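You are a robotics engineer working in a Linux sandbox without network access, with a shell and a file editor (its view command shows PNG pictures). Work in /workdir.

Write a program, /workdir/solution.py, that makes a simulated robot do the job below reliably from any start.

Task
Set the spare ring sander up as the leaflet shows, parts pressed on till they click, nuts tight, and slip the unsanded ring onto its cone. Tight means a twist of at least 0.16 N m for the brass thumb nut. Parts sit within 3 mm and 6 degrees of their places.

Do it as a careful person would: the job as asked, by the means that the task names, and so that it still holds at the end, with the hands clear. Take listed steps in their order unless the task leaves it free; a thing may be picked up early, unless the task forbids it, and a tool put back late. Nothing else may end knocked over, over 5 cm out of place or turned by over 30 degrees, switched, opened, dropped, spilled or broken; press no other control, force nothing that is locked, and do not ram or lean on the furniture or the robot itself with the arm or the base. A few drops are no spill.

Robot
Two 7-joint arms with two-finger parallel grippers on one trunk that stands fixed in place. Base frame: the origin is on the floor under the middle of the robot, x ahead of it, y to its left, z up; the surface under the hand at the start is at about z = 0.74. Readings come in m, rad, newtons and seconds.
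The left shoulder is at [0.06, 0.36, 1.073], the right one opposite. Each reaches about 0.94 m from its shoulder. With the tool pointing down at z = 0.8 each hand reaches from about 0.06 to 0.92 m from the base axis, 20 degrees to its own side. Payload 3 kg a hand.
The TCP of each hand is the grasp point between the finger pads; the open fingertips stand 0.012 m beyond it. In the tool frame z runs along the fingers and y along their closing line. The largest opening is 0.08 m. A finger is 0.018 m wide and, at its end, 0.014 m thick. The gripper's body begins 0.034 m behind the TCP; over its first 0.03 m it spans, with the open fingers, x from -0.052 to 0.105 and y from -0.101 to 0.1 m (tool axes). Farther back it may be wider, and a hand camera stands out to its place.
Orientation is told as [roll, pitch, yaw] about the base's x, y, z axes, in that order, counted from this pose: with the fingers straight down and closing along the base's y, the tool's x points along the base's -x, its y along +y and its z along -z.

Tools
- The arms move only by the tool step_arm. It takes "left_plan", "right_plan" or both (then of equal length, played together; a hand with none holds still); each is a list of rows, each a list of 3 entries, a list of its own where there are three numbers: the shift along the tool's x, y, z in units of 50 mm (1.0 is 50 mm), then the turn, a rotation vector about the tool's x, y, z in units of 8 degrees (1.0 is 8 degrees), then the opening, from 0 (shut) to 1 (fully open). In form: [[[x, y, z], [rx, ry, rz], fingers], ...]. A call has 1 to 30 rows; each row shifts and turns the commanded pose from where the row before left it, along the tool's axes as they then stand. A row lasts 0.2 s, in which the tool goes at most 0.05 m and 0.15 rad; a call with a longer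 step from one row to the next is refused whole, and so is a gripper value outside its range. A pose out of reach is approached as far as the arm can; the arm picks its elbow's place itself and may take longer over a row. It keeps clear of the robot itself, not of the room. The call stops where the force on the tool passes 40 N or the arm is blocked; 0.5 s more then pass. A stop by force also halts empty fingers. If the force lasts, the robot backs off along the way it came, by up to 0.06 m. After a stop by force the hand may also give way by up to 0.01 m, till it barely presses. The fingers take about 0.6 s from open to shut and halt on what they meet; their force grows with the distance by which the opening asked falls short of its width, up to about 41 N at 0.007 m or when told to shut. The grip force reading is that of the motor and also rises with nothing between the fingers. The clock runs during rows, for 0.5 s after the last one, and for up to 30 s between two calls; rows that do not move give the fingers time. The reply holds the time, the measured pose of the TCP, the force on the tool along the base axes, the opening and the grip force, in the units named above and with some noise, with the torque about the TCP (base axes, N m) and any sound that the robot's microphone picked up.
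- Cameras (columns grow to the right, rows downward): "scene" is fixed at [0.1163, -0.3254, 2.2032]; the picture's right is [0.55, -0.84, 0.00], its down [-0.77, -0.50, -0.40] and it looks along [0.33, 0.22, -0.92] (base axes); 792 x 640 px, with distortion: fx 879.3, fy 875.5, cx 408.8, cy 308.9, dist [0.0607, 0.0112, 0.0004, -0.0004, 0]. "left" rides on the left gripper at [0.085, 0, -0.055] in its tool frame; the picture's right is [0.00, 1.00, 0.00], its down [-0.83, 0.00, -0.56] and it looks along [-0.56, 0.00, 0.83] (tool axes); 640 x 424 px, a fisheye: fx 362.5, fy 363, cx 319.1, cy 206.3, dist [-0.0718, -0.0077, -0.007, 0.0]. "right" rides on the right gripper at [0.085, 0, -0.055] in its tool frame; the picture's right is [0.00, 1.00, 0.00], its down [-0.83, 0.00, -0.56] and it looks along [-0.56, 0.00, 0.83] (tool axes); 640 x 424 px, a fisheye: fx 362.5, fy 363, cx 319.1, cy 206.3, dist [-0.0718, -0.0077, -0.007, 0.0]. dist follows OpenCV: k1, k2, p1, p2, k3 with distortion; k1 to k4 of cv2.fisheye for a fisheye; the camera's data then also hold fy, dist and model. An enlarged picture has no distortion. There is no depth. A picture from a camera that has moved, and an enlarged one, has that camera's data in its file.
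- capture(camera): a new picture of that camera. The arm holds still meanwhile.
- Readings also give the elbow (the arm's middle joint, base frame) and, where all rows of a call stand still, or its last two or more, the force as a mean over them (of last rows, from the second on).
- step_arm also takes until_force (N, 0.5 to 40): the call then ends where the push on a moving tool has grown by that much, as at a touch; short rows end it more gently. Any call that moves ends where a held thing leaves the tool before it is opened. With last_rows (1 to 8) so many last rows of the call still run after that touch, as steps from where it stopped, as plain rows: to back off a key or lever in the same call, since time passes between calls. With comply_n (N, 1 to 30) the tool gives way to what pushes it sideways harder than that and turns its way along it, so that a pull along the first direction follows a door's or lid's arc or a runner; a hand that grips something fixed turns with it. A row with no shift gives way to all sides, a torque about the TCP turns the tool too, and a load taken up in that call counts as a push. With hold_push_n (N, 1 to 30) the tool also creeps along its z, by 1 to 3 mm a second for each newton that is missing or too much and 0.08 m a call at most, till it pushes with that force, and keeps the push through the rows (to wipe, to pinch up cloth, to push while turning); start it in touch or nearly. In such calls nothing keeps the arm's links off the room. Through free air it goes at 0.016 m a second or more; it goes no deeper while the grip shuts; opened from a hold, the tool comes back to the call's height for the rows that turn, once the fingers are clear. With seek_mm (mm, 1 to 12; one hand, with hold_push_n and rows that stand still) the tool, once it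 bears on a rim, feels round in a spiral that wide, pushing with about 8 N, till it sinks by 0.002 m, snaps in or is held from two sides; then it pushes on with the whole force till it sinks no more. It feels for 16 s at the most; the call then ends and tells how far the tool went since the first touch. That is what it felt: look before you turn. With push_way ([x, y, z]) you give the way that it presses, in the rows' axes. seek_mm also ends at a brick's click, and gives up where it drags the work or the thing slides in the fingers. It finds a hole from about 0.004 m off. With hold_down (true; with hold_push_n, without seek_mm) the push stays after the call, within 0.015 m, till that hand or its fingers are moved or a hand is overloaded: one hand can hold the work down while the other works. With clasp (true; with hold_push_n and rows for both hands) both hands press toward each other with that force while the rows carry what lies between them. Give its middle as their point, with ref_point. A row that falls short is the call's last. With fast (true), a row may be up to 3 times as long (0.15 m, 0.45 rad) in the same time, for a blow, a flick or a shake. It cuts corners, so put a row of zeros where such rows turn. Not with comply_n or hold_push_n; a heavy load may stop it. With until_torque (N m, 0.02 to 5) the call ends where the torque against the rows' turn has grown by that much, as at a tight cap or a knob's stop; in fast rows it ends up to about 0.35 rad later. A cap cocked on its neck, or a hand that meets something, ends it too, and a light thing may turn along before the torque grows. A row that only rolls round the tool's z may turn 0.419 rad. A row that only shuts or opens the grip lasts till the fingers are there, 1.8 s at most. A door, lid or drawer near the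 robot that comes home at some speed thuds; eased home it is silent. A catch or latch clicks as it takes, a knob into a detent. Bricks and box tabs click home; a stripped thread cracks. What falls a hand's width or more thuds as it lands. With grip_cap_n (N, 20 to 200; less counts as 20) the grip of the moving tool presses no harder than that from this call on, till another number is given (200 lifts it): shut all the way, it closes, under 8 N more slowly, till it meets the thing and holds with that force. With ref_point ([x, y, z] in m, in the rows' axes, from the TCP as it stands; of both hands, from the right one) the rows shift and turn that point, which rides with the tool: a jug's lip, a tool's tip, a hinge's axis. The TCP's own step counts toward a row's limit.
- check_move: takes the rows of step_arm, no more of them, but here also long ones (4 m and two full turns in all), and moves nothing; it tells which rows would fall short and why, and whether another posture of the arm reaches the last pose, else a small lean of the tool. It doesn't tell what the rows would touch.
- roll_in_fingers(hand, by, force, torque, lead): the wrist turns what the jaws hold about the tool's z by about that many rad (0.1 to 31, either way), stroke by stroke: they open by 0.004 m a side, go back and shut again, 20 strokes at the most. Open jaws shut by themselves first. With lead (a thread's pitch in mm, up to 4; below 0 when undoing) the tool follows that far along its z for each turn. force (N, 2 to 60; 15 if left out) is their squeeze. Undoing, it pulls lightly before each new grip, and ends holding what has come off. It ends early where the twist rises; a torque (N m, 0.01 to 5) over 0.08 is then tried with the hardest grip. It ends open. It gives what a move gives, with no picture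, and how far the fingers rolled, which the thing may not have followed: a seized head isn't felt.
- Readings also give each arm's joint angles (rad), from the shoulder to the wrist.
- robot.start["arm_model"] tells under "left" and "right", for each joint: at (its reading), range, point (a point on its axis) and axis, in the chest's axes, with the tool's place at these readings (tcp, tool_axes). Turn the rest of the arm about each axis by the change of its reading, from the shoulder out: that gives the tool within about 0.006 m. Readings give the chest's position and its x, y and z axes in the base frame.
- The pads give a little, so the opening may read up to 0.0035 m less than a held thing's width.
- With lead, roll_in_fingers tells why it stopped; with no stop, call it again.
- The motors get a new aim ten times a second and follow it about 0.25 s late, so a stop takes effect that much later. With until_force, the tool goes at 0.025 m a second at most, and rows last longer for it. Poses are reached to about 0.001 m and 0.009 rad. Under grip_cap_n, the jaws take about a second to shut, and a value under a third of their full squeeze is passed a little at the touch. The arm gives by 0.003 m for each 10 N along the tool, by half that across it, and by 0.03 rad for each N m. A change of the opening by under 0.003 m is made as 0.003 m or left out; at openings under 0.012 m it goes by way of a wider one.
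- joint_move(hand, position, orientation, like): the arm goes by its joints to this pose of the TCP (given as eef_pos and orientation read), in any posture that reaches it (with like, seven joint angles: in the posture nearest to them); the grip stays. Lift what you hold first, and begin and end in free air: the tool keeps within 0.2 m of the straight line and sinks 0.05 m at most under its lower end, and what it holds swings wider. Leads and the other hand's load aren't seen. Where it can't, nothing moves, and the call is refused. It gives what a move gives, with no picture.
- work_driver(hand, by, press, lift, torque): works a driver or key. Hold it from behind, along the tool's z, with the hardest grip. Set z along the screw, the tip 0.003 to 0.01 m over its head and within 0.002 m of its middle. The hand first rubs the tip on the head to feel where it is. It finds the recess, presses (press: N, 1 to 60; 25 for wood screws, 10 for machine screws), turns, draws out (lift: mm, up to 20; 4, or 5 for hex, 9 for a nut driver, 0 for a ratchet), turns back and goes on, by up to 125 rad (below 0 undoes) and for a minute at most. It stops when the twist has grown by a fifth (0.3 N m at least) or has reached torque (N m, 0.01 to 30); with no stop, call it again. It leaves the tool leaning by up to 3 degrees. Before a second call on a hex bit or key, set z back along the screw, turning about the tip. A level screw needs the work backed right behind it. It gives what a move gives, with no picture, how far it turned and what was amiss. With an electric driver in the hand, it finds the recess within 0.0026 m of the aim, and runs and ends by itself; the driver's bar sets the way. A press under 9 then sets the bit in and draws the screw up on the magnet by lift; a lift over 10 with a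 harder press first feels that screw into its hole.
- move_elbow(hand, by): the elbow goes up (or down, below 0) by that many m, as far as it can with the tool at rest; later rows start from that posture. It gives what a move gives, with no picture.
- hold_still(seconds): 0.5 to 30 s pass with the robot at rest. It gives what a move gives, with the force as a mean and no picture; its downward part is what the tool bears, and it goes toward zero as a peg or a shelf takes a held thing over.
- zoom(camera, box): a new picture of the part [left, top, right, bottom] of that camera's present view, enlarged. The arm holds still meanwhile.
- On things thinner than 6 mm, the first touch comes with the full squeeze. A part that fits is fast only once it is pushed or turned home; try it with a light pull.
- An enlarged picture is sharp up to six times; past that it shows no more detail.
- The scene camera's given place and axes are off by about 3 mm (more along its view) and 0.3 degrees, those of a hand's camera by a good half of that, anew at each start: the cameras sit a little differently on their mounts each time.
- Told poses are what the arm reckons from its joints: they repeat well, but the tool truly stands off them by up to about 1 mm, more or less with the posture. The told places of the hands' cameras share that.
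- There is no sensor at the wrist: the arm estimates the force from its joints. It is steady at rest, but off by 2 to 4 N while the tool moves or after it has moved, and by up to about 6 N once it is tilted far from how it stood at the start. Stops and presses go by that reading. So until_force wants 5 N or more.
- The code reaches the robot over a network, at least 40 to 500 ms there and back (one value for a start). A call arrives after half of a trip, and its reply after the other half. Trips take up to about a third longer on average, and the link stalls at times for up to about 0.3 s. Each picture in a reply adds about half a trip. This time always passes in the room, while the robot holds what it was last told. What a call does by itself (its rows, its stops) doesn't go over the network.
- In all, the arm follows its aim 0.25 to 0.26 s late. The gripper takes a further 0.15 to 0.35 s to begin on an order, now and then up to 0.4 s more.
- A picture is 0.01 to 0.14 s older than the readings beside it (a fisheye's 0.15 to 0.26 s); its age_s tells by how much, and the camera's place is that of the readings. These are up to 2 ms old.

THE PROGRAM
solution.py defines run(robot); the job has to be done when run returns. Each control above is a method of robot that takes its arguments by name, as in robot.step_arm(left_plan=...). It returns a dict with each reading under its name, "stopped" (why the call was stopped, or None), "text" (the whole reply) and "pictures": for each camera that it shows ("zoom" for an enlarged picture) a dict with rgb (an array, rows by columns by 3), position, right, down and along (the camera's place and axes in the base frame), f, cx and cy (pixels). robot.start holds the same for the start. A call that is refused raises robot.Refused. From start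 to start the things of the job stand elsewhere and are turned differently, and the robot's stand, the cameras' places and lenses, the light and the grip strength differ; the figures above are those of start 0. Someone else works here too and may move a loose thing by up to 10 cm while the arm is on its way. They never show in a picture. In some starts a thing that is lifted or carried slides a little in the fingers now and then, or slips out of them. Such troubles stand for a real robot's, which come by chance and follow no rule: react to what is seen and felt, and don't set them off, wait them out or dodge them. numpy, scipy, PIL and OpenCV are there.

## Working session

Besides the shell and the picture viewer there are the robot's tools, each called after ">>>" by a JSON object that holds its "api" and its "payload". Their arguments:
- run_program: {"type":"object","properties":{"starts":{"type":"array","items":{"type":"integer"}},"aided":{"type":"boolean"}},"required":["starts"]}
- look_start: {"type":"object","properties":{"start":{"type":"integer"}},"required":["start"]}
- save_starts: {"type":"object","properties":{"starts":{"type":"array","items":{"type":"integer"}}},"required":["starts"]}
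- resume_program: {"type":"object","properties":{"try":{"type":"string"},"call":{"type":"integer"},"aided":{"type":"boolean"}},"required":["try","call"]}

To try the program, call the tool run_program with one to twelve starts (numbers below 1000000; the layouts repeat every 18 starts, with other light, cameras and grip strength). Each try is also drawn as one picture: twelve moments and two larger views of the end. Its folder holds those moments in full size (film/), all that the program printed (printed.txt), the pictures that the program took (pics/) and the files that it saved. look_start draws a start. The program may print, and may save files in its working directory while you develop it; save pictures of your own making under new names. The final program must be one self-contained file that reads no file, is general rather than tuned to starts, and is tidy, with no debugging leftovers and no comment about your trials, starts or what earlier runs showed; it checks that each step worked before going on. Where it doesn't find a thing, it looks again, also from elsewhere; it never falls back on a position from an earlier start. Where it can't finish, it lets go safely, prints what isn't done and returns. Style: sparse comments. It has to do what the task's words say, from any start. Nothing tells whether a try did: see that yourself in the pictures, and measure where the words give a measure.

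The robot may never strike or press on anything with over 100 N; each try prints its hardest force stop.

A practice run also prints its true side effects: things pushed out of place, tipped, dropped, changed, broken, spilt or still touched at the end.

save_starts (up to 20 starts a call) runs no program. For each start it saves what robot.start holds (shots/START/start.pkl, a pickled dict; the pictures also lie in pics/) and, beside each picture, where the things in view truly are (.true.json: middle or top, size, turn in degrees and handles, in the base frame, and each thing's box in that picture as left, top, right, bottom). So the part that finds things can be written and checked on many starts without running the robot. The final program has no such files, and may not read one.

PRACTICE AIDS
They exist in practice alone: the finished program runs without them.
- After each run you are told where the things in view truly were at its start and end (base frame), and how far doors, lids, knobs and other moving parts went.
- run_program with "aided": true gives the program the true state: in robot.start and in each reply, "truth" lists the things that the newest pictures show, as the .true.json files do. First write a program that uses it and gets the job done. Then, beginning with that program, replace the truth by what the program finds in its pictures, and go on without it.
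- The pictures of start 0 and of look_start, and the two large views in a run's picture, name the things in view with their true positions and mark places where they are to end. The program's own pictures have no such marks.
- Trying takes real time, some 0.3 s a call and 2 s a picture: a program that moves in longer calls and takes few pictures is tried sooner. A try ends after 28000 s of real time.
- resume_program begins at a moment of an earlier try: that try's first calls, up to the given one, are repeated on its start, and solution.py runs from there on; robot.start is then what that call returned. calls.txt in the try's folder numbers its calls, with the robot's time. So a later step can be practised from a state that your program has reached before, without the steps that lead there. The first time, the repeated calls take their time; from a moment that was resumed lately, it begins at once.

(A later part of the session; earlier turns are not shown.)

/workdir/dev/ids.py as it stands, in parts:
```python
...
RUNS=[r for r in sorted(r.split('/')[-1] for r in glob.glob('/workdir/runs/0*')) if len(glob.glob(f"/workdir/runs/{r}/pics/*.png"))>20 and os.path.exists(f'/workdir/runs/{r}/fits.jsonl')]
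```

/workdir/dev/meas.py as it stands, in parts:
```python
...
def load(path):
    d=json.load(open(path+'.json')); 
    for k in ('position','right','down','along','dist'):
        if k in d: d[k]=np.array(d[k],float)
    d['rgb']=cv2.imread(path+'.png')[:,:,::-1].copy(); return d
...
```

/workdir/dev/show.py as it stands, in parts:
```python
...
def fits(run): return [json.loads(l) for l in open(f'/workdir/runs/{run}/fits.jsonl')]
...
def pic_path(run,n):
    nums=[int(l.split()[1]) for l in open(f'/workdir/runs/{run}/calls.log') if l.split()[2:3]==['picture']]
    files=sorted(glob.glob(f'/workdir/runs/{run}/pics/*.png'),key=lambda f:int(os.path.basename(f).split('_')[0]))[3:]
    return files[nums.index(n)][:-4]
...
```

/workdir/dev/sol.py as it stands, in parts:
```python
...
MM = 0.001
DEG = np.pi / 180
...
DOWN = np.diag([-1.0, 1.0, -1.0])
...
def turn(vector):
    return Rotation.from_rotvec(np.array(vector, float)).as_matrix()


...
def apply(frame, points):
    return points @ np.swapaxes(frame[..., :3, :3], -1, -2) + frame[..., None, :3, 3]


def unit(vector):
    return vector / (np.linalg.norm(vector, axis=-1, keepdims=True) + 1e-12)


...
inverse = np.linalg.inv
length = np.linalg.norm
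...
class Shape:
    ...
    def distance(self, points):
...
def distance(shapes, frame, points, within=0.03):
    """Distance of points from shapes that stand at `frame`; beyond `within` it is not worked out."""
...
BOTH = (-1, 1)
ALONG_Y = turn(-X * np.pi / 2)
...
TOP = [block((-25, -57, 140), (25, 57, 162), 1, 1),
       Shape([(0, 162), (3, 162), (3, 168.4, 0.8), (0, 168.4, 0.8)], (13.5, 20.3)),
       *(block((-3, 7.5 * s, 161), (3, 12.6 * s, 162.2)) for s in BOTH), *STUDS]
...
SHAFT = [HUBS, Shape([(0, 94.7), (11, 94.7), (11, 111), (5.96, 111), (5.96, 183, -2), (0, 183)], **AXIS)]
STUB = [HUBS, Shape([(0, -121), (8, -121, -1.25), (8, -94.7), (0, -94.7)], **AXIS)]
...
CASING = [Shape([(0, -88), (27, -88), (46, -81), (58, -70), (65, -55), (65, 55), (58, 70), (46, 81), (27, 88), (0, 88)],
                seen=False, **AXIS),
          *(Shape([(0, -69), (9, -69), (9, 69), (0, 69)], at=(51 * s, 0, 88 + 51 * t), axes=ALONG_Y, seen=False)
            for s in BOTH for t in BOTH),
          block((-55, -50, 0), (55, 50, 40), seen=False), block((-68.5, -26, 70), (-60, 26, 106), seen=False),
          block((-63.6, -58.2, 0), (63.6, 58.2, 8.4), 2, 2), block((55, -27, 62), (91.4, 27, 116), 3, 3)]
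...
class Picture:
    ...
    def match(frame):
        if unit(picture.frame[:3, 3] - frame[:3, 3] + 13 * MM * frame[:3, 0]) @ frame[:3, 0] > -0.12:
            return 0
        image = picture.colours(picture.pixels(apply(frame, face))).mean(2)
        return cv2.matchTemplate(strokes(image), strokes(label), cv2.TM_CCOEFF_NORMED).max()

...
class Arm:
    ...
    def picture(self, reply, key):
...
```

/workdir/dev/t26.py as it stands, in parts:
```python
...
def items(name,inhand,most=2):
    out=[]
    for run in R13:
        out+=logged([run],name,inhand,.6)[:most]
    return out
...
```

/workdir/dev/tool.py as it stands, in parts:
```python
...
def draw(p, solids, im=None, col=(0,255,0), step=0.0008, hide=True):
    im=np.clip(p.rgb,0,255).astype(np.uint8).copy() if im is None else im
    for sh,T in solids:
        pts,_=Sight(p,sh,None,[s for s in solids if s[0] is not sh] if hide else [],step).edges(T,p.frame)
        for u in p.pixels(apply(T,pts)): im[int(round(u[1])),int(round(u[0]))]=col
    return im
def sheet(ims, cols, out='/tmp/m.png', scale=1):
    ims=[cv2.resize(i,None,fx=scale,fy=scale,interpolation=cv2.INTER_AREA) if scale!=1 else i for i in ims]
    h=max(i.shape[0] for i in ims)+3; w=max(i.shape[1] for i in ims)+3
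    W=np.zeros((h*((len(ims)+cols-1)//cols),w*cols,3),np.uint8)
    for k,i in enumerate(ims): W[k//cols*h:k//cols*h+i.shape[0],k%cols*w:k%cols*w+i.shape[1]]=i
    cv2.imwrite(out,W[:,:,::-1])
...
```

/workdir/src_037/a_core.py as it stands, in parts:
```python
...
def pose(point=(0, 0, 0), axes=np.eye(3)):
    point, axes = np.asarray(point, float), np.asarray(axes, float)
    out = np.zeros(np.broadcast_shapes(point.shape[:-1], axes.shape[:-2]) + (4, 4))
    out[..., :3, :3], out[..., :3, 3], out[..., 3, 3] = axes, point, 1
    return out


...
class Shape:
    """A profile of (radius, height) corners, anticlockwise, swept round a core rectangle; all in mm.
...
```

```bash
cd /workdir/dev; export OMP_NUM_THREADS=1 OPENBLAS_NUM_THREADS=1; sed -n '/^class Shape/,$p' ../src/a_core.py; cat > t73.py <<'E'
from ids import *
run='037_start100'; F=fits(run)
motor=pose(np.r_[np.array([g for g in F if g['name']=='TOP'][0]['frame'])[:2,3],.74])
ims=[]
for f in F:
    if f['name'] in('STUB',) or (f['name']=='thumb nut' and f['sigma']==[3,3,.5,0,0,3] and f['pics'][0]==225):
        for j in range(len(f['pics'])):
            p=picture(run,f,j); sh=[Shape([(0, -69), (9, -69), (9, 69), (0, 69)], at=(51 * s, 0, 88 + 51 * t), axes=ALONG_Y) for s in BOTH for t in BOTH]
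            ims.append(draw(p,[(sh,motor)],step=.001))
print(len(ims)); sheet(ims[:4],2,scale=.8)
E
python t73.py
```

```text
class Shape:
    """A profile of (radius, height) corners, anticlockwise, swept round a core rectangle; all in mm.

    With no core it is a turned part. A corner's third number rounds it or, below 0, bevels it."""

    def __init__(self, corners, core=(0, 0), at=(0, 0, 0), axes=np.eye(3), seen=True):
        profile, self.sharp = [], []
        for k, (*corner, ease) in enumerate((*corner, 0)[:3] for corner in corners):
            back, on = (unit(np.subtract(corners[j][:2], corner)) for j in (k - 1, (k + 1) % len(corners)))
            for angle in np.linspace(0, np.pi / 2, 5 if ease > 0 else 2 if ease else 1):
                profile.append(corner + abs(ease) * (back * (1 - np.sin(angle)) + on * (1 - np.cos(angle))))
                self.sharp.append(ease <= 0)
        self.profile, self.core = np.array(profile) * MM, np.array(core) * MM
        self.frame, self.seen = pose(np.array(at) * MM, axes), seen
        self.inner = self.profile[:, 0] <= -self.core.min()
        radius, (low, high) = self.profile[:, 0].max(), np.sort(self.profile[:, 1])[[0, -1]]
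        middle = apply(self.frame, np.array([[0, 0, (low + high) / 2]]))[0]
        half = np.abs(axes) @ np.r_[self.core + radius, (high - low) / 2]
        self.low, self.high = middle - half, middle + half

    def distance(self, points):
        local = (points - self.frame[:3, 3]) @ self.frame[:3, :3]
        off = np.abs(local[..., :2]) - self.core
        radius = np.hypot(*np.moveaxis(np.maximum(off, 0), -1, 0)) + np.minimum(off.max(-1), 0)
        height = local[..., 2]
        nearest, inside = np.full(height.shape, np.inf), np.zeros(height.shape, bool)
        for k, (r, h) in enumerate(self.profile):
            if self.inner[k] and self.inner[k - 1]:
                continue
            dr, dh = self.profile[k - 1] - (r, h)
            a, b = radius - r, height - h
            along = np.clip((a * dr + b * dh) / (dr * dr + dh * dh), 0, 1)
            nearest = np.minimum(nearest, (a - along * dr) ** 2 + (b - along * dh) ** 2)
            if dh:
                inside ^= ((b >= 0) != (b >= dh)) & (a < b * dr / dh)
        return np.where(inside, -1, 1) * np.sqrt(nearest)

    def outline(self, radius, step):
        """Points of the core's rim and their outward normals, about `step` apart at that radius."""
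        bases, normals = [], []
        corners = self.core * [(1, 1), (-1, 1), (-1, -1), (1, -1)]
        for k in range(4):
            count = int(np.ceil(max(radius, 0) * np.pi / 2 / step))
            angle = (k + (np.arange(count) + 0.5) / max(count, 1)) * np.pi / 2
            side = corners[(k + 1) % 4] - corners[k]
            share = (np.arange(n := int(np.ceil(length(side) / step))) + 0.5) / max(n, 1)
            angle = np.r_[angle, np.full(n, (k + 1) * np.pi / 2)]
            bases.append(corners[k] + np.r_[np.zeros(count), share][:, None] * side)
            normals.append(np.c_[np.cos(angle), np.sin(angle)])
        return np.vstack(bases), np.vstack(normals)

    def skin(self, step):
        points = []
        for k in range(len(self.profile)):
            if not (self.inner[k] and self.inner[k - 1]):
                count = int(np.ceil(length(self.profile[k] - self.profile[k - 1]) / step))
                for radius, height in np.linspace(self.profile[k], self.profile[k - 1], count, endpoint=False):
                    if radius >= 0 and radius + self.core.max() > 0:
                        bases, normals = self.outline(radius, step)
                        points.append(np.c_[bases + radius * normals, np.full(len(bases), height)])
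        return apply(self.frame, np.vstack(points))

    def edges(self, eye, step):
        """Points and tangents of the creases, and of the contours seen from `eye`."""
        eye = (eye - self.frame[:3, 3]) @ self.frame[:3, :3]

        def facing(k, bases, normals):
            (r0, h0), (r1, h1) = self.profile[k - 1], self.profile[k % len(self.profile)]
            return (h1 - h0) * ((normals * (bases - eye[:2])).sum(1) + r0) - (r1 - r0) * (h0 - eye[2])

        found = []
        fine_bases, fine_normals = self.outline(0.02, 0.0012)
        for k in np.flatnonzero(~self.inner):
            (r0, h0), (r1, h1) = self.profile[k - 1], self.profile[k]
            bases, normals = self.outline(r1, step)
            keep = self.sharp[k] | (facing(k, bases, normals) * facing(k + 1, bases, normals) < 0)
            level = np.ones(keep.sum())
            found.append((np.c_[(bases + r1 * normals)[keep], h1 * level],
                          np.c_[normals[keep, ::-1] * (-1, 1), 0 * level]))
            if not self.inner[k - 1]:
                side = facing(k, fine_bases, fine_normals)
                for i in np.flatnonzero(side * np.roll(side, 1) < 0):
                    share = side[i] / (side[i] - side[i - 1])
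                    normal = unit(fine_normals[i] + share * (fine_normals[i - 1] - fine_normals[i]))
                    found.append(line(np.r_[fine_bases[i] + r0 * normal, h0],
                                      np.r_[fine_bases[i] + r1 * normal, h1], step))
        points, tangents = (np.vstack(each) for each in zip(*found))
        return apply(self.frame, points), tangents @ self.frame[:3, :3].T


class Lines:
    """Edges, as chains of points in mm, of something whose body is not modelled."""
    seen, low, high = True, np.full(3, np.inf), np.full(3, -np.inf)

    def __init__(self, *chains):
        self.chains = [np.array(chain, float) * MM for chain in chains]

    def skin(self, step):
        return np.zeros((0, 3))

    def edges(self, eye, step):
        found = [line(*ends, step) for chain in self.chains for ends in zip(chain, chain[1:])]
        return tuple(np.vstack(each) for each in zip(*found))


def line(start, end, step):
    count = max(1, round(length(end - start) / step))
    share = (np.arange(count)[:, None] + 0.5) / count
    return start + share * (end - start), np.tile(unit(end - start), (count, 1))


def block(one, other, corner=0.0, top=0.0, bottom=0.0, **more):
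    x, y, z = np.abs(np.subtract(one, other)) / 2
    return Shape([(-x - y, -z), (corner, -z, bottom), (corner, z, top), (-x - y, z)],
                 (x - corner, y - corner), np.add(one, other) / 2, **more)


def tube(radius, bore, width, bevel=0.6, bore_bevel=0.8):
    half = width / 2
    return Shape([(bore, -half, -bore_bevel), (radius, -half, -bevel), (radius, half, -bevel), (bore, half, -bore_bevel)])


def circle(middle, radius):
    return [np.add(middle, (radius * np.cos(angle), radius * np.sin(angle), 0)) for angle in np.arange(21) * 18 * DEG]


def patch(place, level, radius):
    return np.vstack([circle((*place[:2], level), radius * share)[::3] for share in (0.2, 0.6, 1)])


def skin(shapes, step):
    return np.vstack([shape.skin(step) for shape in shapes])


def distance(shapes, frame, points, within=0.03):
    """Distance of points from shapes that stand at `frame`; beyond `within` it is not worked out."""
    local = (points.reshape(-1, 3) - frame[:3, 3]) @ frame[:3, :3]
    out = np.full(len(local), within)
    low, high = local.min(0, initial=np.inf) - within, local.max(0, initial=-np.inf) + within
    for shape in shapes:
        if (shape.low < high).all() and (shape.high > low).all():
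            near = ((local > shape.low - within) & (local < shape.high + within)).all(1)
            if near.any():
                out[near] = np.minimum(out[near], shape.distance(local[near]))
    return out.reshape(points.shape[:-1])
3
```

View /workdir/runs/037_start100/film.png

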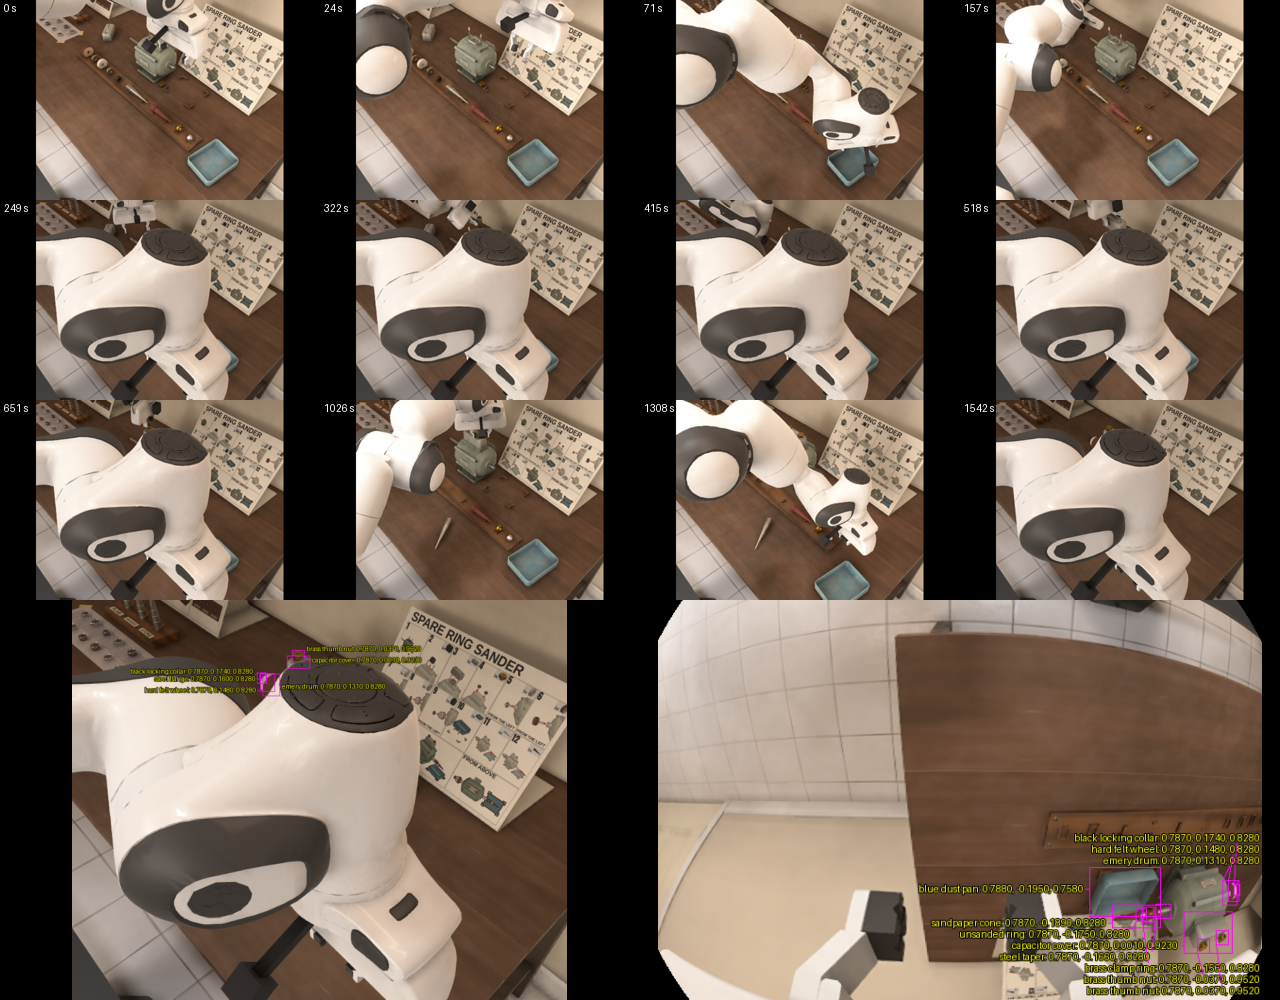

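```bash
cd /workdir/dev; export OMP_NUM_THREADS=1 OPENBLAS_NUM_THREADS=1; cat > t74.py <<'E'
from ids import *
out=[]
probes=dict(corner=[(-52,s*16,z) for s in BOTH for z in (-41,-53,-65,-77)],
 wide22=[(-52,s*22,z) for s in BOTH for z in (-41,-53,-65,-77)],
 wide30=[(-52,s*30,z) for s in BOTH for z in (-41,-53,-65,-77)],
 wedge=[(-52+(y-16)*25/85,s*y,z) for s in BOTH for y in (30,45,60,75) for z in (-45,-60,-75)],
 upper=[(x,y,z) for x,z in ((-48,-90),(-44,-105)) for y in (-16,0,16)],
 lower=[(x,y,z) for x,z in ((-52,-36),(-37,-36)) for y in (-16,0,16)])
for run in sorted(r.split('/')[-1] for r in glob.glob('/workdir/runs/0*')):
    if run[:3] not in ('026','029','032','037','019','016') or not os.path.exists(f'/workdir/runs/{run}/fits.jsonl'): continue
    F=fits(run); motor=pose(np.r_[np.array([g for g in F if g['name']=='TOP'][0]['frame'])[:2,3],.74])
    H=[];T=[]
    for l in open(f'/workdir/runs/{run}/calls.log'):
        if m:=re.match(r'(\d+) (\d+) ([lr]) \[(.*?)\] (-?\d+)/(-?\d+)(?:/(-?\d+))? F \[(.*?)\]',l):
            yaw,t1,t0=(float(m[k] or 0)*DEG for k in (5,6,7)); base=turn(Z*yaw)@DOWN
            H.append(pose(np.array(m[4].split(),float)*MM,base@turn(np.array([t0,t1,0])))); T.append((run,m[1],f'{m[5]}/{m[6]}',m[8]))
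    H=np.array(H)
    for name,P in probes.items():
        d=distance([*CASING,*TOP,*SHAFT,*STUB],motor,apply(H,np.array(P)*MM)).min(1); k=d.argmin(); out.append((name,d[k]*1000,*T[k]))
for name in probes:
    print(name); [print('  ',round(r[1],1),*r[2:]) for r in sorted([r for r in out if r[0]==name],key=lambda r:r[1])[:5]]
E
python t74.py
```

```text
corner
   1.9 029_start77 444 30/-10 -0.20 -1.30 -0.10
   1.9 032_start89 424 -75/46 -3.20 -2.50 2.50
   2.3 019_start45 933 -154/-5 -0.70 0.00 0.40
   2.3 032_start82 654 10/-20 -1.30 -0.90 0.30
   2.7 019_start49 409 -75/46 -1.70 3.60 -2.30
wide22
   -1.1 029_start77 444 30/-10 -0.20 -1.30 -0.10
   -0.8 019_start45 894 -154/-6 -0.90 -0.70 0.50
   -0.3 016_start38 422 -52/-20 -0.80 -1.30 -1.20
   0.1 032_start82 654 10/-20 -1.30 -0.90 0.30
   0.7 026_start64 601 11/-20 -0.40 -0.50 -0.60
wide30
   -5.9 016_start38 968 -15/-12 -1.80 -0.40 -1.70
   -5.5 032_start84 301 -60/-25 -0.30 -1.10 1.50
   -3.8 019_start45 894 -154/-6 -0.90 -0.70 0.50
   -3.5 029_start77 444 30/-10 -0.20 -1.30 -0.10
   -3.2 029_start76 311 -105/-10 -1.20 -1.50 0.70
wedge
   -5.5 016_start38 968 -15/-12 -1.80 -0.40 -1.70
   -5.3 032_start84 297 -60/-25 -0.50 -1.00 0.10
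   -5.3 016_start33 586 -120/0 -0.30 -0.50 -0.50
   -4.9 037_start96 342 -17/-15 1.90 0.60 3.90
   -3.9 037_start98 573 -36/-20 -1.50 -0.30 1.70
upper
   2.6 032_start82 350 -151/20 0.90 1.20 -0.80
   4.5 037_start100 400 -137/20 0.00 0.40 -0.80
   7.2 016_start39 210 -37/30 0.30 -1.10 0.90
   7.3 019_start49 231 -58/35 -0.30 1.20 -0.80
   8.8 026_start64 411 -29/20 0.50 0.60 0.90
lower
   -2.9 019_start45 354 -91/28 -0.90 1.00 3.30
   -2.6 037_start93 243 90/23 -0.60 0.20 2.60
   -2.4 037_start94 276 90/24 2.80 -2.10 0.00
   -2.4 032_start88 466 91/25 -2.10 1.10 22.3
   -2.2 037_start100 1407 90/-10 -0.20 -23.2 2.40
```

View /tmp/m.png

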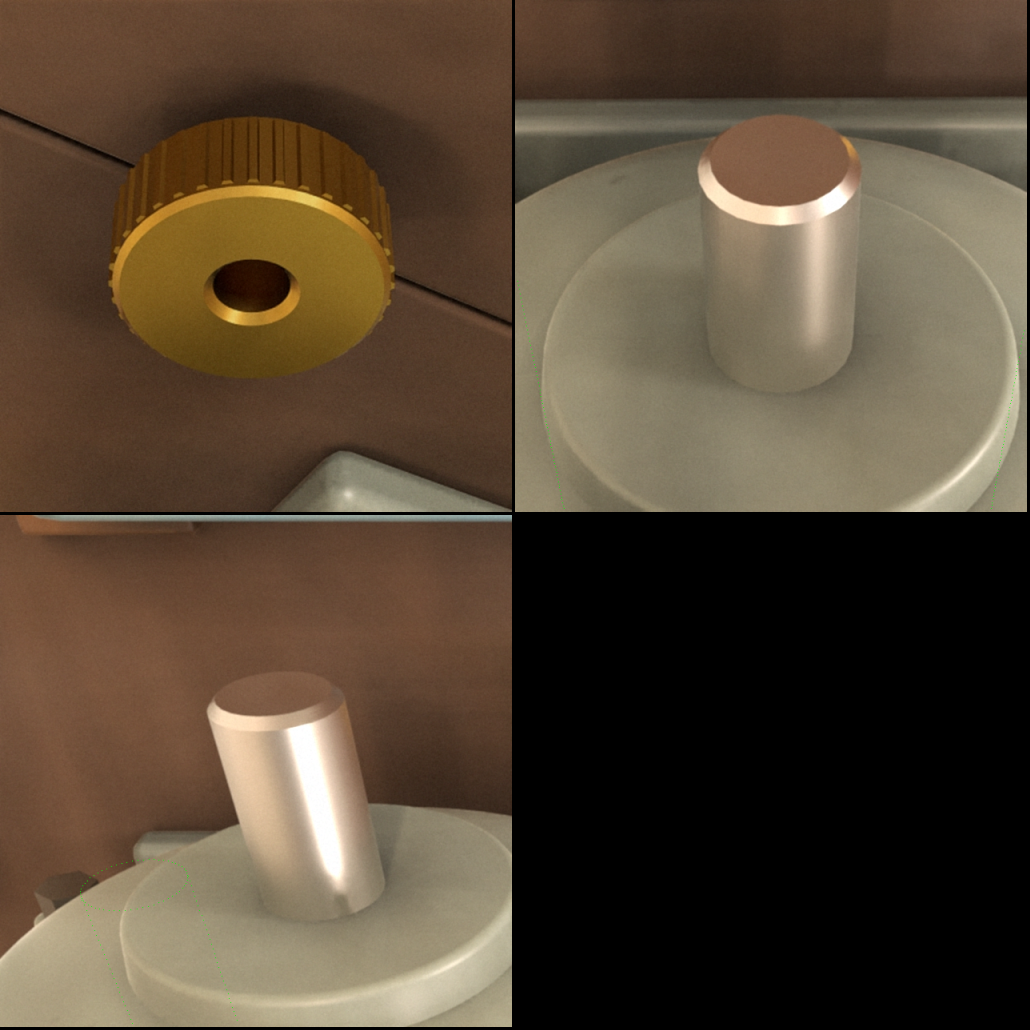

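```bash
cd /workdir/dev; export OMP_NUM_THREADS=1 OPENBLAS_NUM_THREADS=1; cat > t73.py <<'E'
from ids import *
ims=[]; cand=[]
sh=[Shape([(0, -69), (9, -69), (9, 69), (0, 69)], at=(51 * s, 0, 88 + 51 * t), axes=ALONG_Y) for s in BOTH for t in BOTH]
for run in [r for r in RUNS if r[:3] in ('037','032')]:
    F=fits(run); motor=pose(np.r_[np.array([g for g in F if g['name']=='TOP'][0]['frame'])[:2,3],.74])
    seen=set()
    for f in F:
        for j,n in enumerate(f['pics']):
            if n in seen or f['name'] in ('MOTOR','LEAFLET_RIM'): continue
            seen.add(n); cam=np.array(f['cams'][j])
            for s in BOTH:
                q=apply(motor,np.array([[-.051,.069*s,.139]]))[0]; v=apply(inverse(cam),q[None])[0]
                if length(v)<.2 and abs(unit(q-cam[:3,3])[1])<.35:
                    try: js=json.load(open(pic_path(run,n)+'.json'))
                    except Exception: continue
                    px=v[:2]/v[2]*js['f']+(js['cx'],js['cy'])
                    if v[2]>0 and (px>60).all() and (px<580).all(): cand.append((length(v),run,f,j,motor,px))
cand.sort(key=lambda c:c[0]); print(len(cand))
for d,run,f,j,motor,px in cand[:4]:
    ims.append(draw(picture(run,f,j),[(sh,motor)],step=.0004))
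sheet(ims,2,scale=.8)
E
python t73.py
```

```text
25
```

View /tmp/m.png

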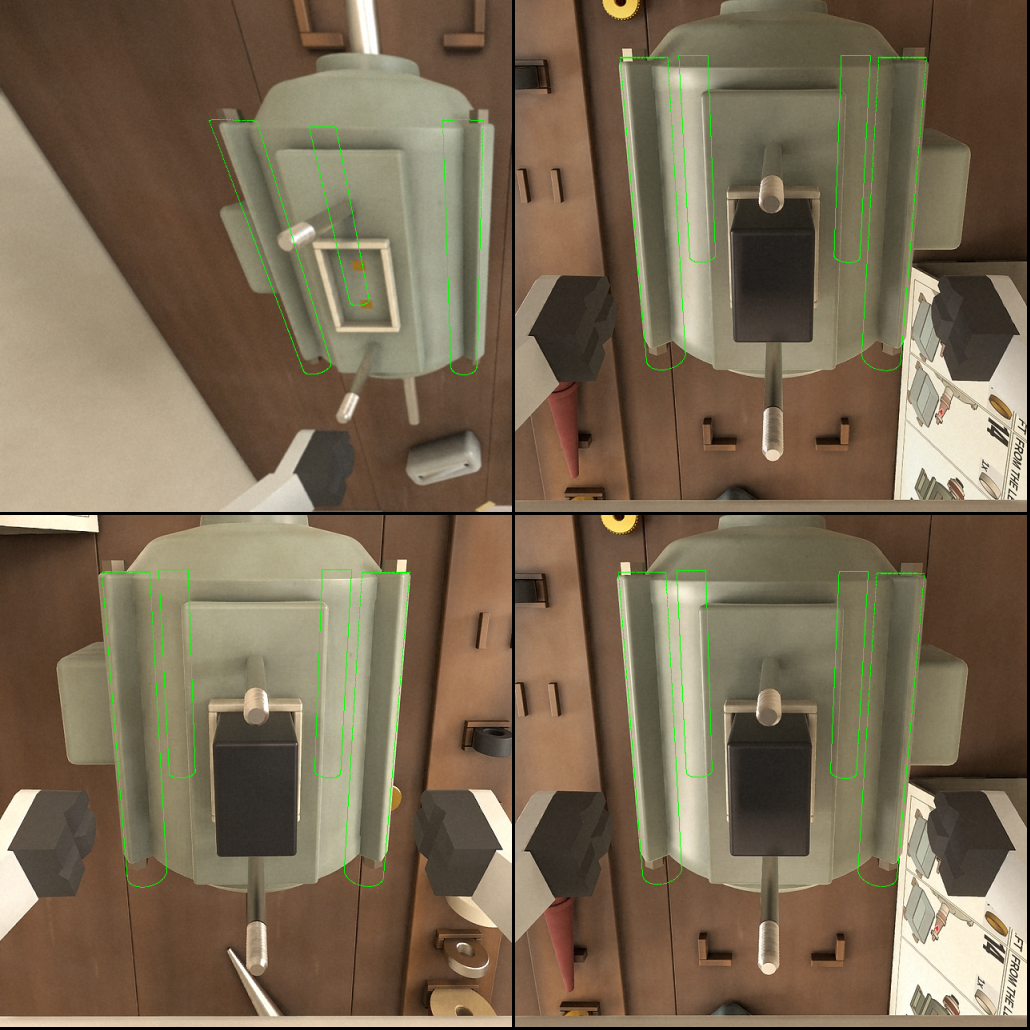

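```bash
cd /workdir; awk '$1>=567 && $1<=790' runs/037_start99/calls.log | grep -v "picture\| off " | sed 's/ q \[.*\] W [0-9]*//; s/\[left joints[^]]*\]//' | cut -c1-130 | head -60; awk '$1>=567 && $1<=1100' runs/037_start99/log.txt | grep "approach\|stroke\|steel taper" | cut -c1-140; cat dev/t59.py | head -30
```

```text
567 155 l [560.7 20.9 830.5] 90/35 F [-0.60 0.30 -1.00] op 21.9 ]
575 157 l [893.3 118.5 896.7] -20/-30/16 F [0.20 -1.40 0.90] op 21.9 ]
576 158 l [893.3 119.0 895.5] -20/-30/16 F [-1.00 -0.90 0.50] op 21.9 ]
580 159 l [868.0 117.7 852.8] -20/-30/16 F [0.50 -1.80 1.30] op 21.9 ]
585 160 l [870.5 202.3 852.8] -20/-30/16 F [0.90 -4.30 -0.70] op 21.9 ]
587 161 l [896.1 198.0 896.0] -20/-30/16 F [-1.40 -0.80 0.20] op 21.9 ]
591 162 l [743.7 316.3 928.7] 30/17 F [-0.20 -0.90 -0.80] op 21.9 ]
595 164 l [793.0 242.0 847.3] -0/0 F [-2.00 0.10 -0.30] op 21.9 ]
600 166 l [867.0 230.7 840.0] 120/34 F [-0.70 -1.80 -1.60] op 21.9 ]
614 169 l [884.4 200.4 898.2] 23/-14/8 F [-2.10 -0.60 1.60] op 21.9 ]
618 170 l [863.5 184.5 855.8] 23/-13/8 F [1.50 -2.20 3.00] op 21.9 ]
623 171 l [780.9 206.3 855.7] 23/-13/8 F [1.20 -0.40 -0.20] op 21.9 ]
625 172 l [808.0 220.8 897.9] 23/-13/8 F [-1.10 -1.00 2.30] op 21.9 ]
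629 173 l [666.9 310.4 917.2] -0/0 F [-1.60 0.00 1.40] op 21.9 ]
632 175 l [720.6 273.5 841.2] 30/34 F [-1.20 1.70 -2.60] op 21.9 ]
635 177 l [659.5 231.7 848.9] 60/17 F [-0.20 -0.10 0.50] op 21.9 ]
645 179 l [560.7 299.7 925.5] 60/34 F [0.00 1.00 -2.90] op 21.9 ]
648 181 l [741.0 299.3 924.9] 60/34 F [-1.50 -0.30 -0.10] op 21.9 ]
653 183 l [866.3 234.7 840.2] 120/34 F [-0.10 -0.30 2.20] op 21.9 ]
659 185 l [792.9 244.6 847.8] 0/0 F [-1.40 0.00 1.10] op 21.9 ]
672 188 l [879.6 164.1 905.6] -33/-30/15 F [0.00 -1.00 1.40] op 21.9 ]
675 189 l [862.3 164.5 864.8] -33/-30/15 F [0.10 1.40 -0.90] op 21.9  stopped in row 14 (left hand): the force on the tool changed
676 190 l [860.2 164.5 859.5] -33/-30/15 F [0.30 -1.40 1.40] op 21.9 ]
682 191 l [776.9 184.3 859.7] -33/-30/15 F [0.80 -0.60 0.00] op 21.9 ]
684 192 l [802.4 183.4 906.0] -33/-30/15 F [-1.30 -1.70 -1.80] op 21.9 ]
686 193 l [814.6 299.2 917.8] -60/0 F [-0.40 -1.00 -0.70] op 21.9 ]
689 195 l [827.9 240.5 848.1] -30/-0 F [-0.50 -0.10 -1.60] op 21.9 ]
696 197 l [854.6 234.1 840.8] 120/34 F [-0.60 0.30 0.70] op 21.9 ]
710 200 l [870.2 207.6 891.9] 26/-11/11 F [-0.40 0.10 0.40] op 21.9 ]
714 201 l [847.7 187.3 851.7] 26/-11/11 F [-1.10 0.30 1.60] op 21.9 ]
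719 202 l [765.1 207.3 851.5] 26/-11/11 F [1.20 -1.70 -0.70] op 21.9 ]
721 203 l [793.4 225.7 891.6] 26/-11/11 F [-0.70 -1.90 0.50] op 21.9 ]
725 204 l [640.3 279.1 928.0] 30/17 F [0.80 0.20 -0.50] op 21.9 ]
727 206 l [684.3 253.8 847.9] 30/17 F [-1.00 0.20 -1.10] op 21.9 ]
731 208 l [629.5 182.9 848.8] 90/17 F [-2.50 0.60 1.40] op 21.9 ]
743 210 l [524.0 185.0 928.6] 90/17 F [-0.60 0.20 0.20] op 21.9 ]
746 212 l [715.0 253.6 928.7] 60/17 F [-2.30 -1.80 -1.50] op 21.9 ]
752 214 l [854.4 227.3 840.6] 120/34 F [0.50 0.40 -0.90] op 21.9 ]
759 216 l [827.5 234.9 847.2] -30/0 F [-0.20 -0.10 0.50] op 21.9 ]
772 219 l [852.2 200.4 902.8] 27/-11/11 F [-1.20 0.20 0.60] op 21.8 ]
775 220 l [835.3 182.6 859.7] 27/-11/11 F [-0.60 -0.30 1.80] op 21.8 ]
781 221 l [754.0 202.8 859.7] 27/-11/12 F [2.00 -2.80 0.10] op 21.8 ]
783 222 l [776.2 219.6 902.7] 27/-10/11 F [-0.70 -0.80 -2.10] op 21.8 ]
787 223 l [640.7 280.8 929.2] 30/17 F [-0.80 -0.20 -1.00] op 21.8 ]
567 fit steel taper [156] share 0.75 moved [0.03 0.76 -0.49] [-0.84 2.13 -0.50 0.00 -0.00 0.00] at [560.0 -28.2 821.5] 69.7
567 stroke -20/-30/16 [82.4 77.6] [3.07 79.9]
580 approach left -0.11 side [0.57 0.37 -0.35] of 5 F [0.50 -1.80 1.30] False
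600 fit steel taper [168] share 0.42 moved [-0.50 0.36 0.00] [-0.66 -2.40 0.13 0.00 0.00 -0.00] at [890.5 188.8 827.5] 88.7
600 fit steel taper [168] share 0.52 moved [-3.11 0.15 2.14] [0.12 -13.0 -0.47 -0.00 -0.00 -0.00] at [889.7 192.1 816.0] 82.1
600 stroke 23/-13/8 [72.4 106.3] [-77.3 20.5]
618 approach left 0.22 side [0.02 -0.19 0.06] of 5 F [1.50 -2.20 3.00] False
659 fit steel taper [187] share 0.55 moved [-0.43 0.08 0.82] [0.47 -0.11 -0.70 -0.00 -0.00 -0.00] at [769.6 242.7 801.3] 0.94
659 fit steel taper [187] share 0.61 moved [-0.36 0.26 -0.03] [-0.12 4.68 -0.67 -0.00 -0.00 0.00] at [766.3 243.3 804.2] 0.17
659 stroke -33/-30/15 [72.1 107.3] [-77.8 18.6]
675 approach left 5.87 side [0.11 0.42 -0.05] of 5 F [0.10 1.40 -0.90] True
676 approach left 0.17 side [0.11 0.04 -0.05] of 5 F [0.30 -1.40 1.40] False
696 fit steel taper [199] share 0.53 moved [-0.44 0.24 0.04] [-0.55 -2.98 -0.23 -0.00 -0.00 -0.00] at [877.2 195.8 816.6] 82.7
696 fit steel taper [199] share 0.68 moved [-6.49 0.53 2.72] [-0.60 -2.44 -1.12 -0.00 -0.00 0.00] at [875.6 198.8 811.4] 83.1
696 stroke 26/-11/11 [60.4 102.4] [-77.7 18.9]
714 approach left -0.01 side [0.02 -0.23 0.10] of 5 F [-1.10 0.30 1.60] False
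759 fit steel taper [218] share 0.57 moved [-0.03 0.19 1.38] [-1.34 -3.01 0.37 -0.00 -0.00 -0.00] at [814.0 242.0 797.1] -15.1
759 fit steel taper [218] share 0.63 moved [1.39 0.18 2.54] [-1.42 -7.47 0.43 -0.00 0.00 -0.00] at [815.7 241.0 795.0] -14.0
759 stroke 27/-10/11 [60.2 102.3] [-77.4 20.1]
775 approach left 0.37 side [0.17 0.15 -0.13] of 5 F [-0.60 -0.30 1.80] False
874 fit steel taper [254] share 0.70 moved [1.21 0.34 -1.01] [-0.11 3.71 -1.60 -0.00 0.01 0.00] at [650.1 -316.8 888.4] 127.6
900 fit steel taper [257] share 0.70 moved [0.66 0.31 1.58] [-0.82 -4.00 -0.73 -0.00 0.00 -0.00] at [559.2 -28.1 816.6] 66.7
903 approach left 0.09 side [-0.40 0.22 0.01] of 10 F [0.40 -0.90 -1.20] False
906 approach left 0.40 side [-0.00 -0.18 0.00] of 6 F [0.80 -2.00 3.00] False
960 fit steel taper [271] share 0.67 moved [1.28 -1.81 -0.01] [0.00 0.00 0.94 0.00 0.00 -0.00] at [561.8 -29.2 759.5] 69.9
964 approach left 0.59 side [-0.36 -0.29 -0.00] of 10 F [-1.20 -0.70 0.60] False
968 fit steel taper [277] share 0.75 moved [-0.20 0.78 -0.05] [-0.99 1.67 -0.22 -0.00 -0.00 0.00] at [560.1 -29.3 821.0] 69.6
968 stroke 3/-14/17 [29.3 109.8] [-75.1 27.4]
980 approach left 0.30 side [0.14 -0.29 -0.04] of 5 F [2.00 -0.30 0.30] False
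999 fit steel taper [288] share 0.75 moved [-0.58 0.29 0.91] [0.14 -3.25 -0.89 -0.00 -0.00 -0.00] at [645.4 257.2 820.1] 19.6
999 stroke 59/-8/4 [-17.9 141.4] [-59.6 7.33]
1017 approach left 0.26 side [0.11 -0.02 -0.03] of 5 F [-2.30 -1.00 1.30] False
1032 fit steel taper [299] share 0.67 moved [-0.03 0.40 0.64] [-0.54 0.10 -0.30 -0.00 -0.00 -0.00] at [614.3 205.3 819.7] 39.1
1032 stroke 64/-6 [-23.9 136.3] [-59.0 11.1]
1048 approach left -0.38 side [0.35 -0.10 -0.05] of 5 F [0.30 0.10 0.40] False
1066 fit steel taper [310] share 0.63 moved [-1.02 0.49 1.06] [-0.67 -1.87 -0.49 -0.00 -0.01 -0.00] at [605.0 168.4 821.9] 65.7
1066 fit steel taper [310] share 0.74 moved [-6.75 -0.05 2.83] [-0.20 2.74 0.42 -0.00 -0.01 -0.00] at [605.3 171.3 820.8] 68.3
1066 stroke -123/-40/-9 [-40.5 129.7] [-35.9 60.1]
1089 approach left -0.04 side [0.02 0.17 0.03] of 5 F [-0.20 0.90 1.40] False
from t11 import *
import t11
from multiprocessing import Pool
def case(k):
    rng=np.random.default_rng(k); n=k%18; b=world(n); i=[0,0,1,2,3,0,2][k%7]
    for j,p in enumerate(b.parts[:i]): p.frame=b.motor@p.seat.frame; p.placed=True
    p=b.parts[i]; home=p.frame[:3,3] if p.frame is not None else b.motor[:3,3]+(0,.3,0); p.frame=None
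    for _ in range(500):
        pl=home+(b.motor[:3,3]-home)*rng.random()+rng.normal(size=3)*.04; pl[2]=b.level
        r=rng.integers(len(p.kind.rests)); f=p.kind.standing(turn(Z*rng.uniform(0,6.28))@p.kind.rests[r],pl)
        if b.room(apply(f,p.kind.points)+Z*.003,0,b.solids())>.001: break
    p.frame=f; return b,p,f'{k}:L{n} {p.kind.name.split()[-1][:5]} r{r} {np.round((f-b.motor)[:2,3]*1000)}'
def one(k):
    b,p,s=case(k); arms=[FA(1),FA(-1)]; t0=time.time(); ok=0
    try:
        for _ in range(8):
            m=plan(b,arms,p)
            if not m: s+=' rake'+str(t11.rake(b,arms,p,0).count('@')); continue
            a=m.arm; arms.sort(key=lambda x:x is not a); s+=' c'
            a.gap=a.opening=m.width+SPARE; b.route(a,m.source[-1]); a.pose=m.source[-1]; a.load=p; a.grip=m.grip; a.opening=m.width; p.frame=None
            b.route(a,shifted(m.target[0],p.seat.way*(p.seat.depth+.014)+p.seat.aside) if m.seated else m.target[-1])
            a.load=None; a.pose=m.target[-1]; p.frame=m.frame if m.seated else p.kind.lying(m.frame,b.level)
            if m.seated: ok=1; break
        else: s+=' ENDLESS'
    except Trouble as e: s+=f' TROUBLE {e}'
    s=f'{ok} {s} [{time.time()-t0:.0f}s]'; open('/tmp/t59.txt','a').write(s+'\n'); return s
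if __name__=='__main__':
    open('/tmp/t59.txt','w')
    with Pool(2) as p: p.map(one,[int(a) for a in sys.argv[1:]] or range(140),1)
```

```bash
cd /workdir/dev; export OMP_NUM_THREADS=1 OPENBLAS_NUM_THREADS=1; S=400 C=3 STEP=0.002 python show.py 037_start99 156 168 187 199 218 310 2>&1 | tail -2
```

```text
(no output)
```

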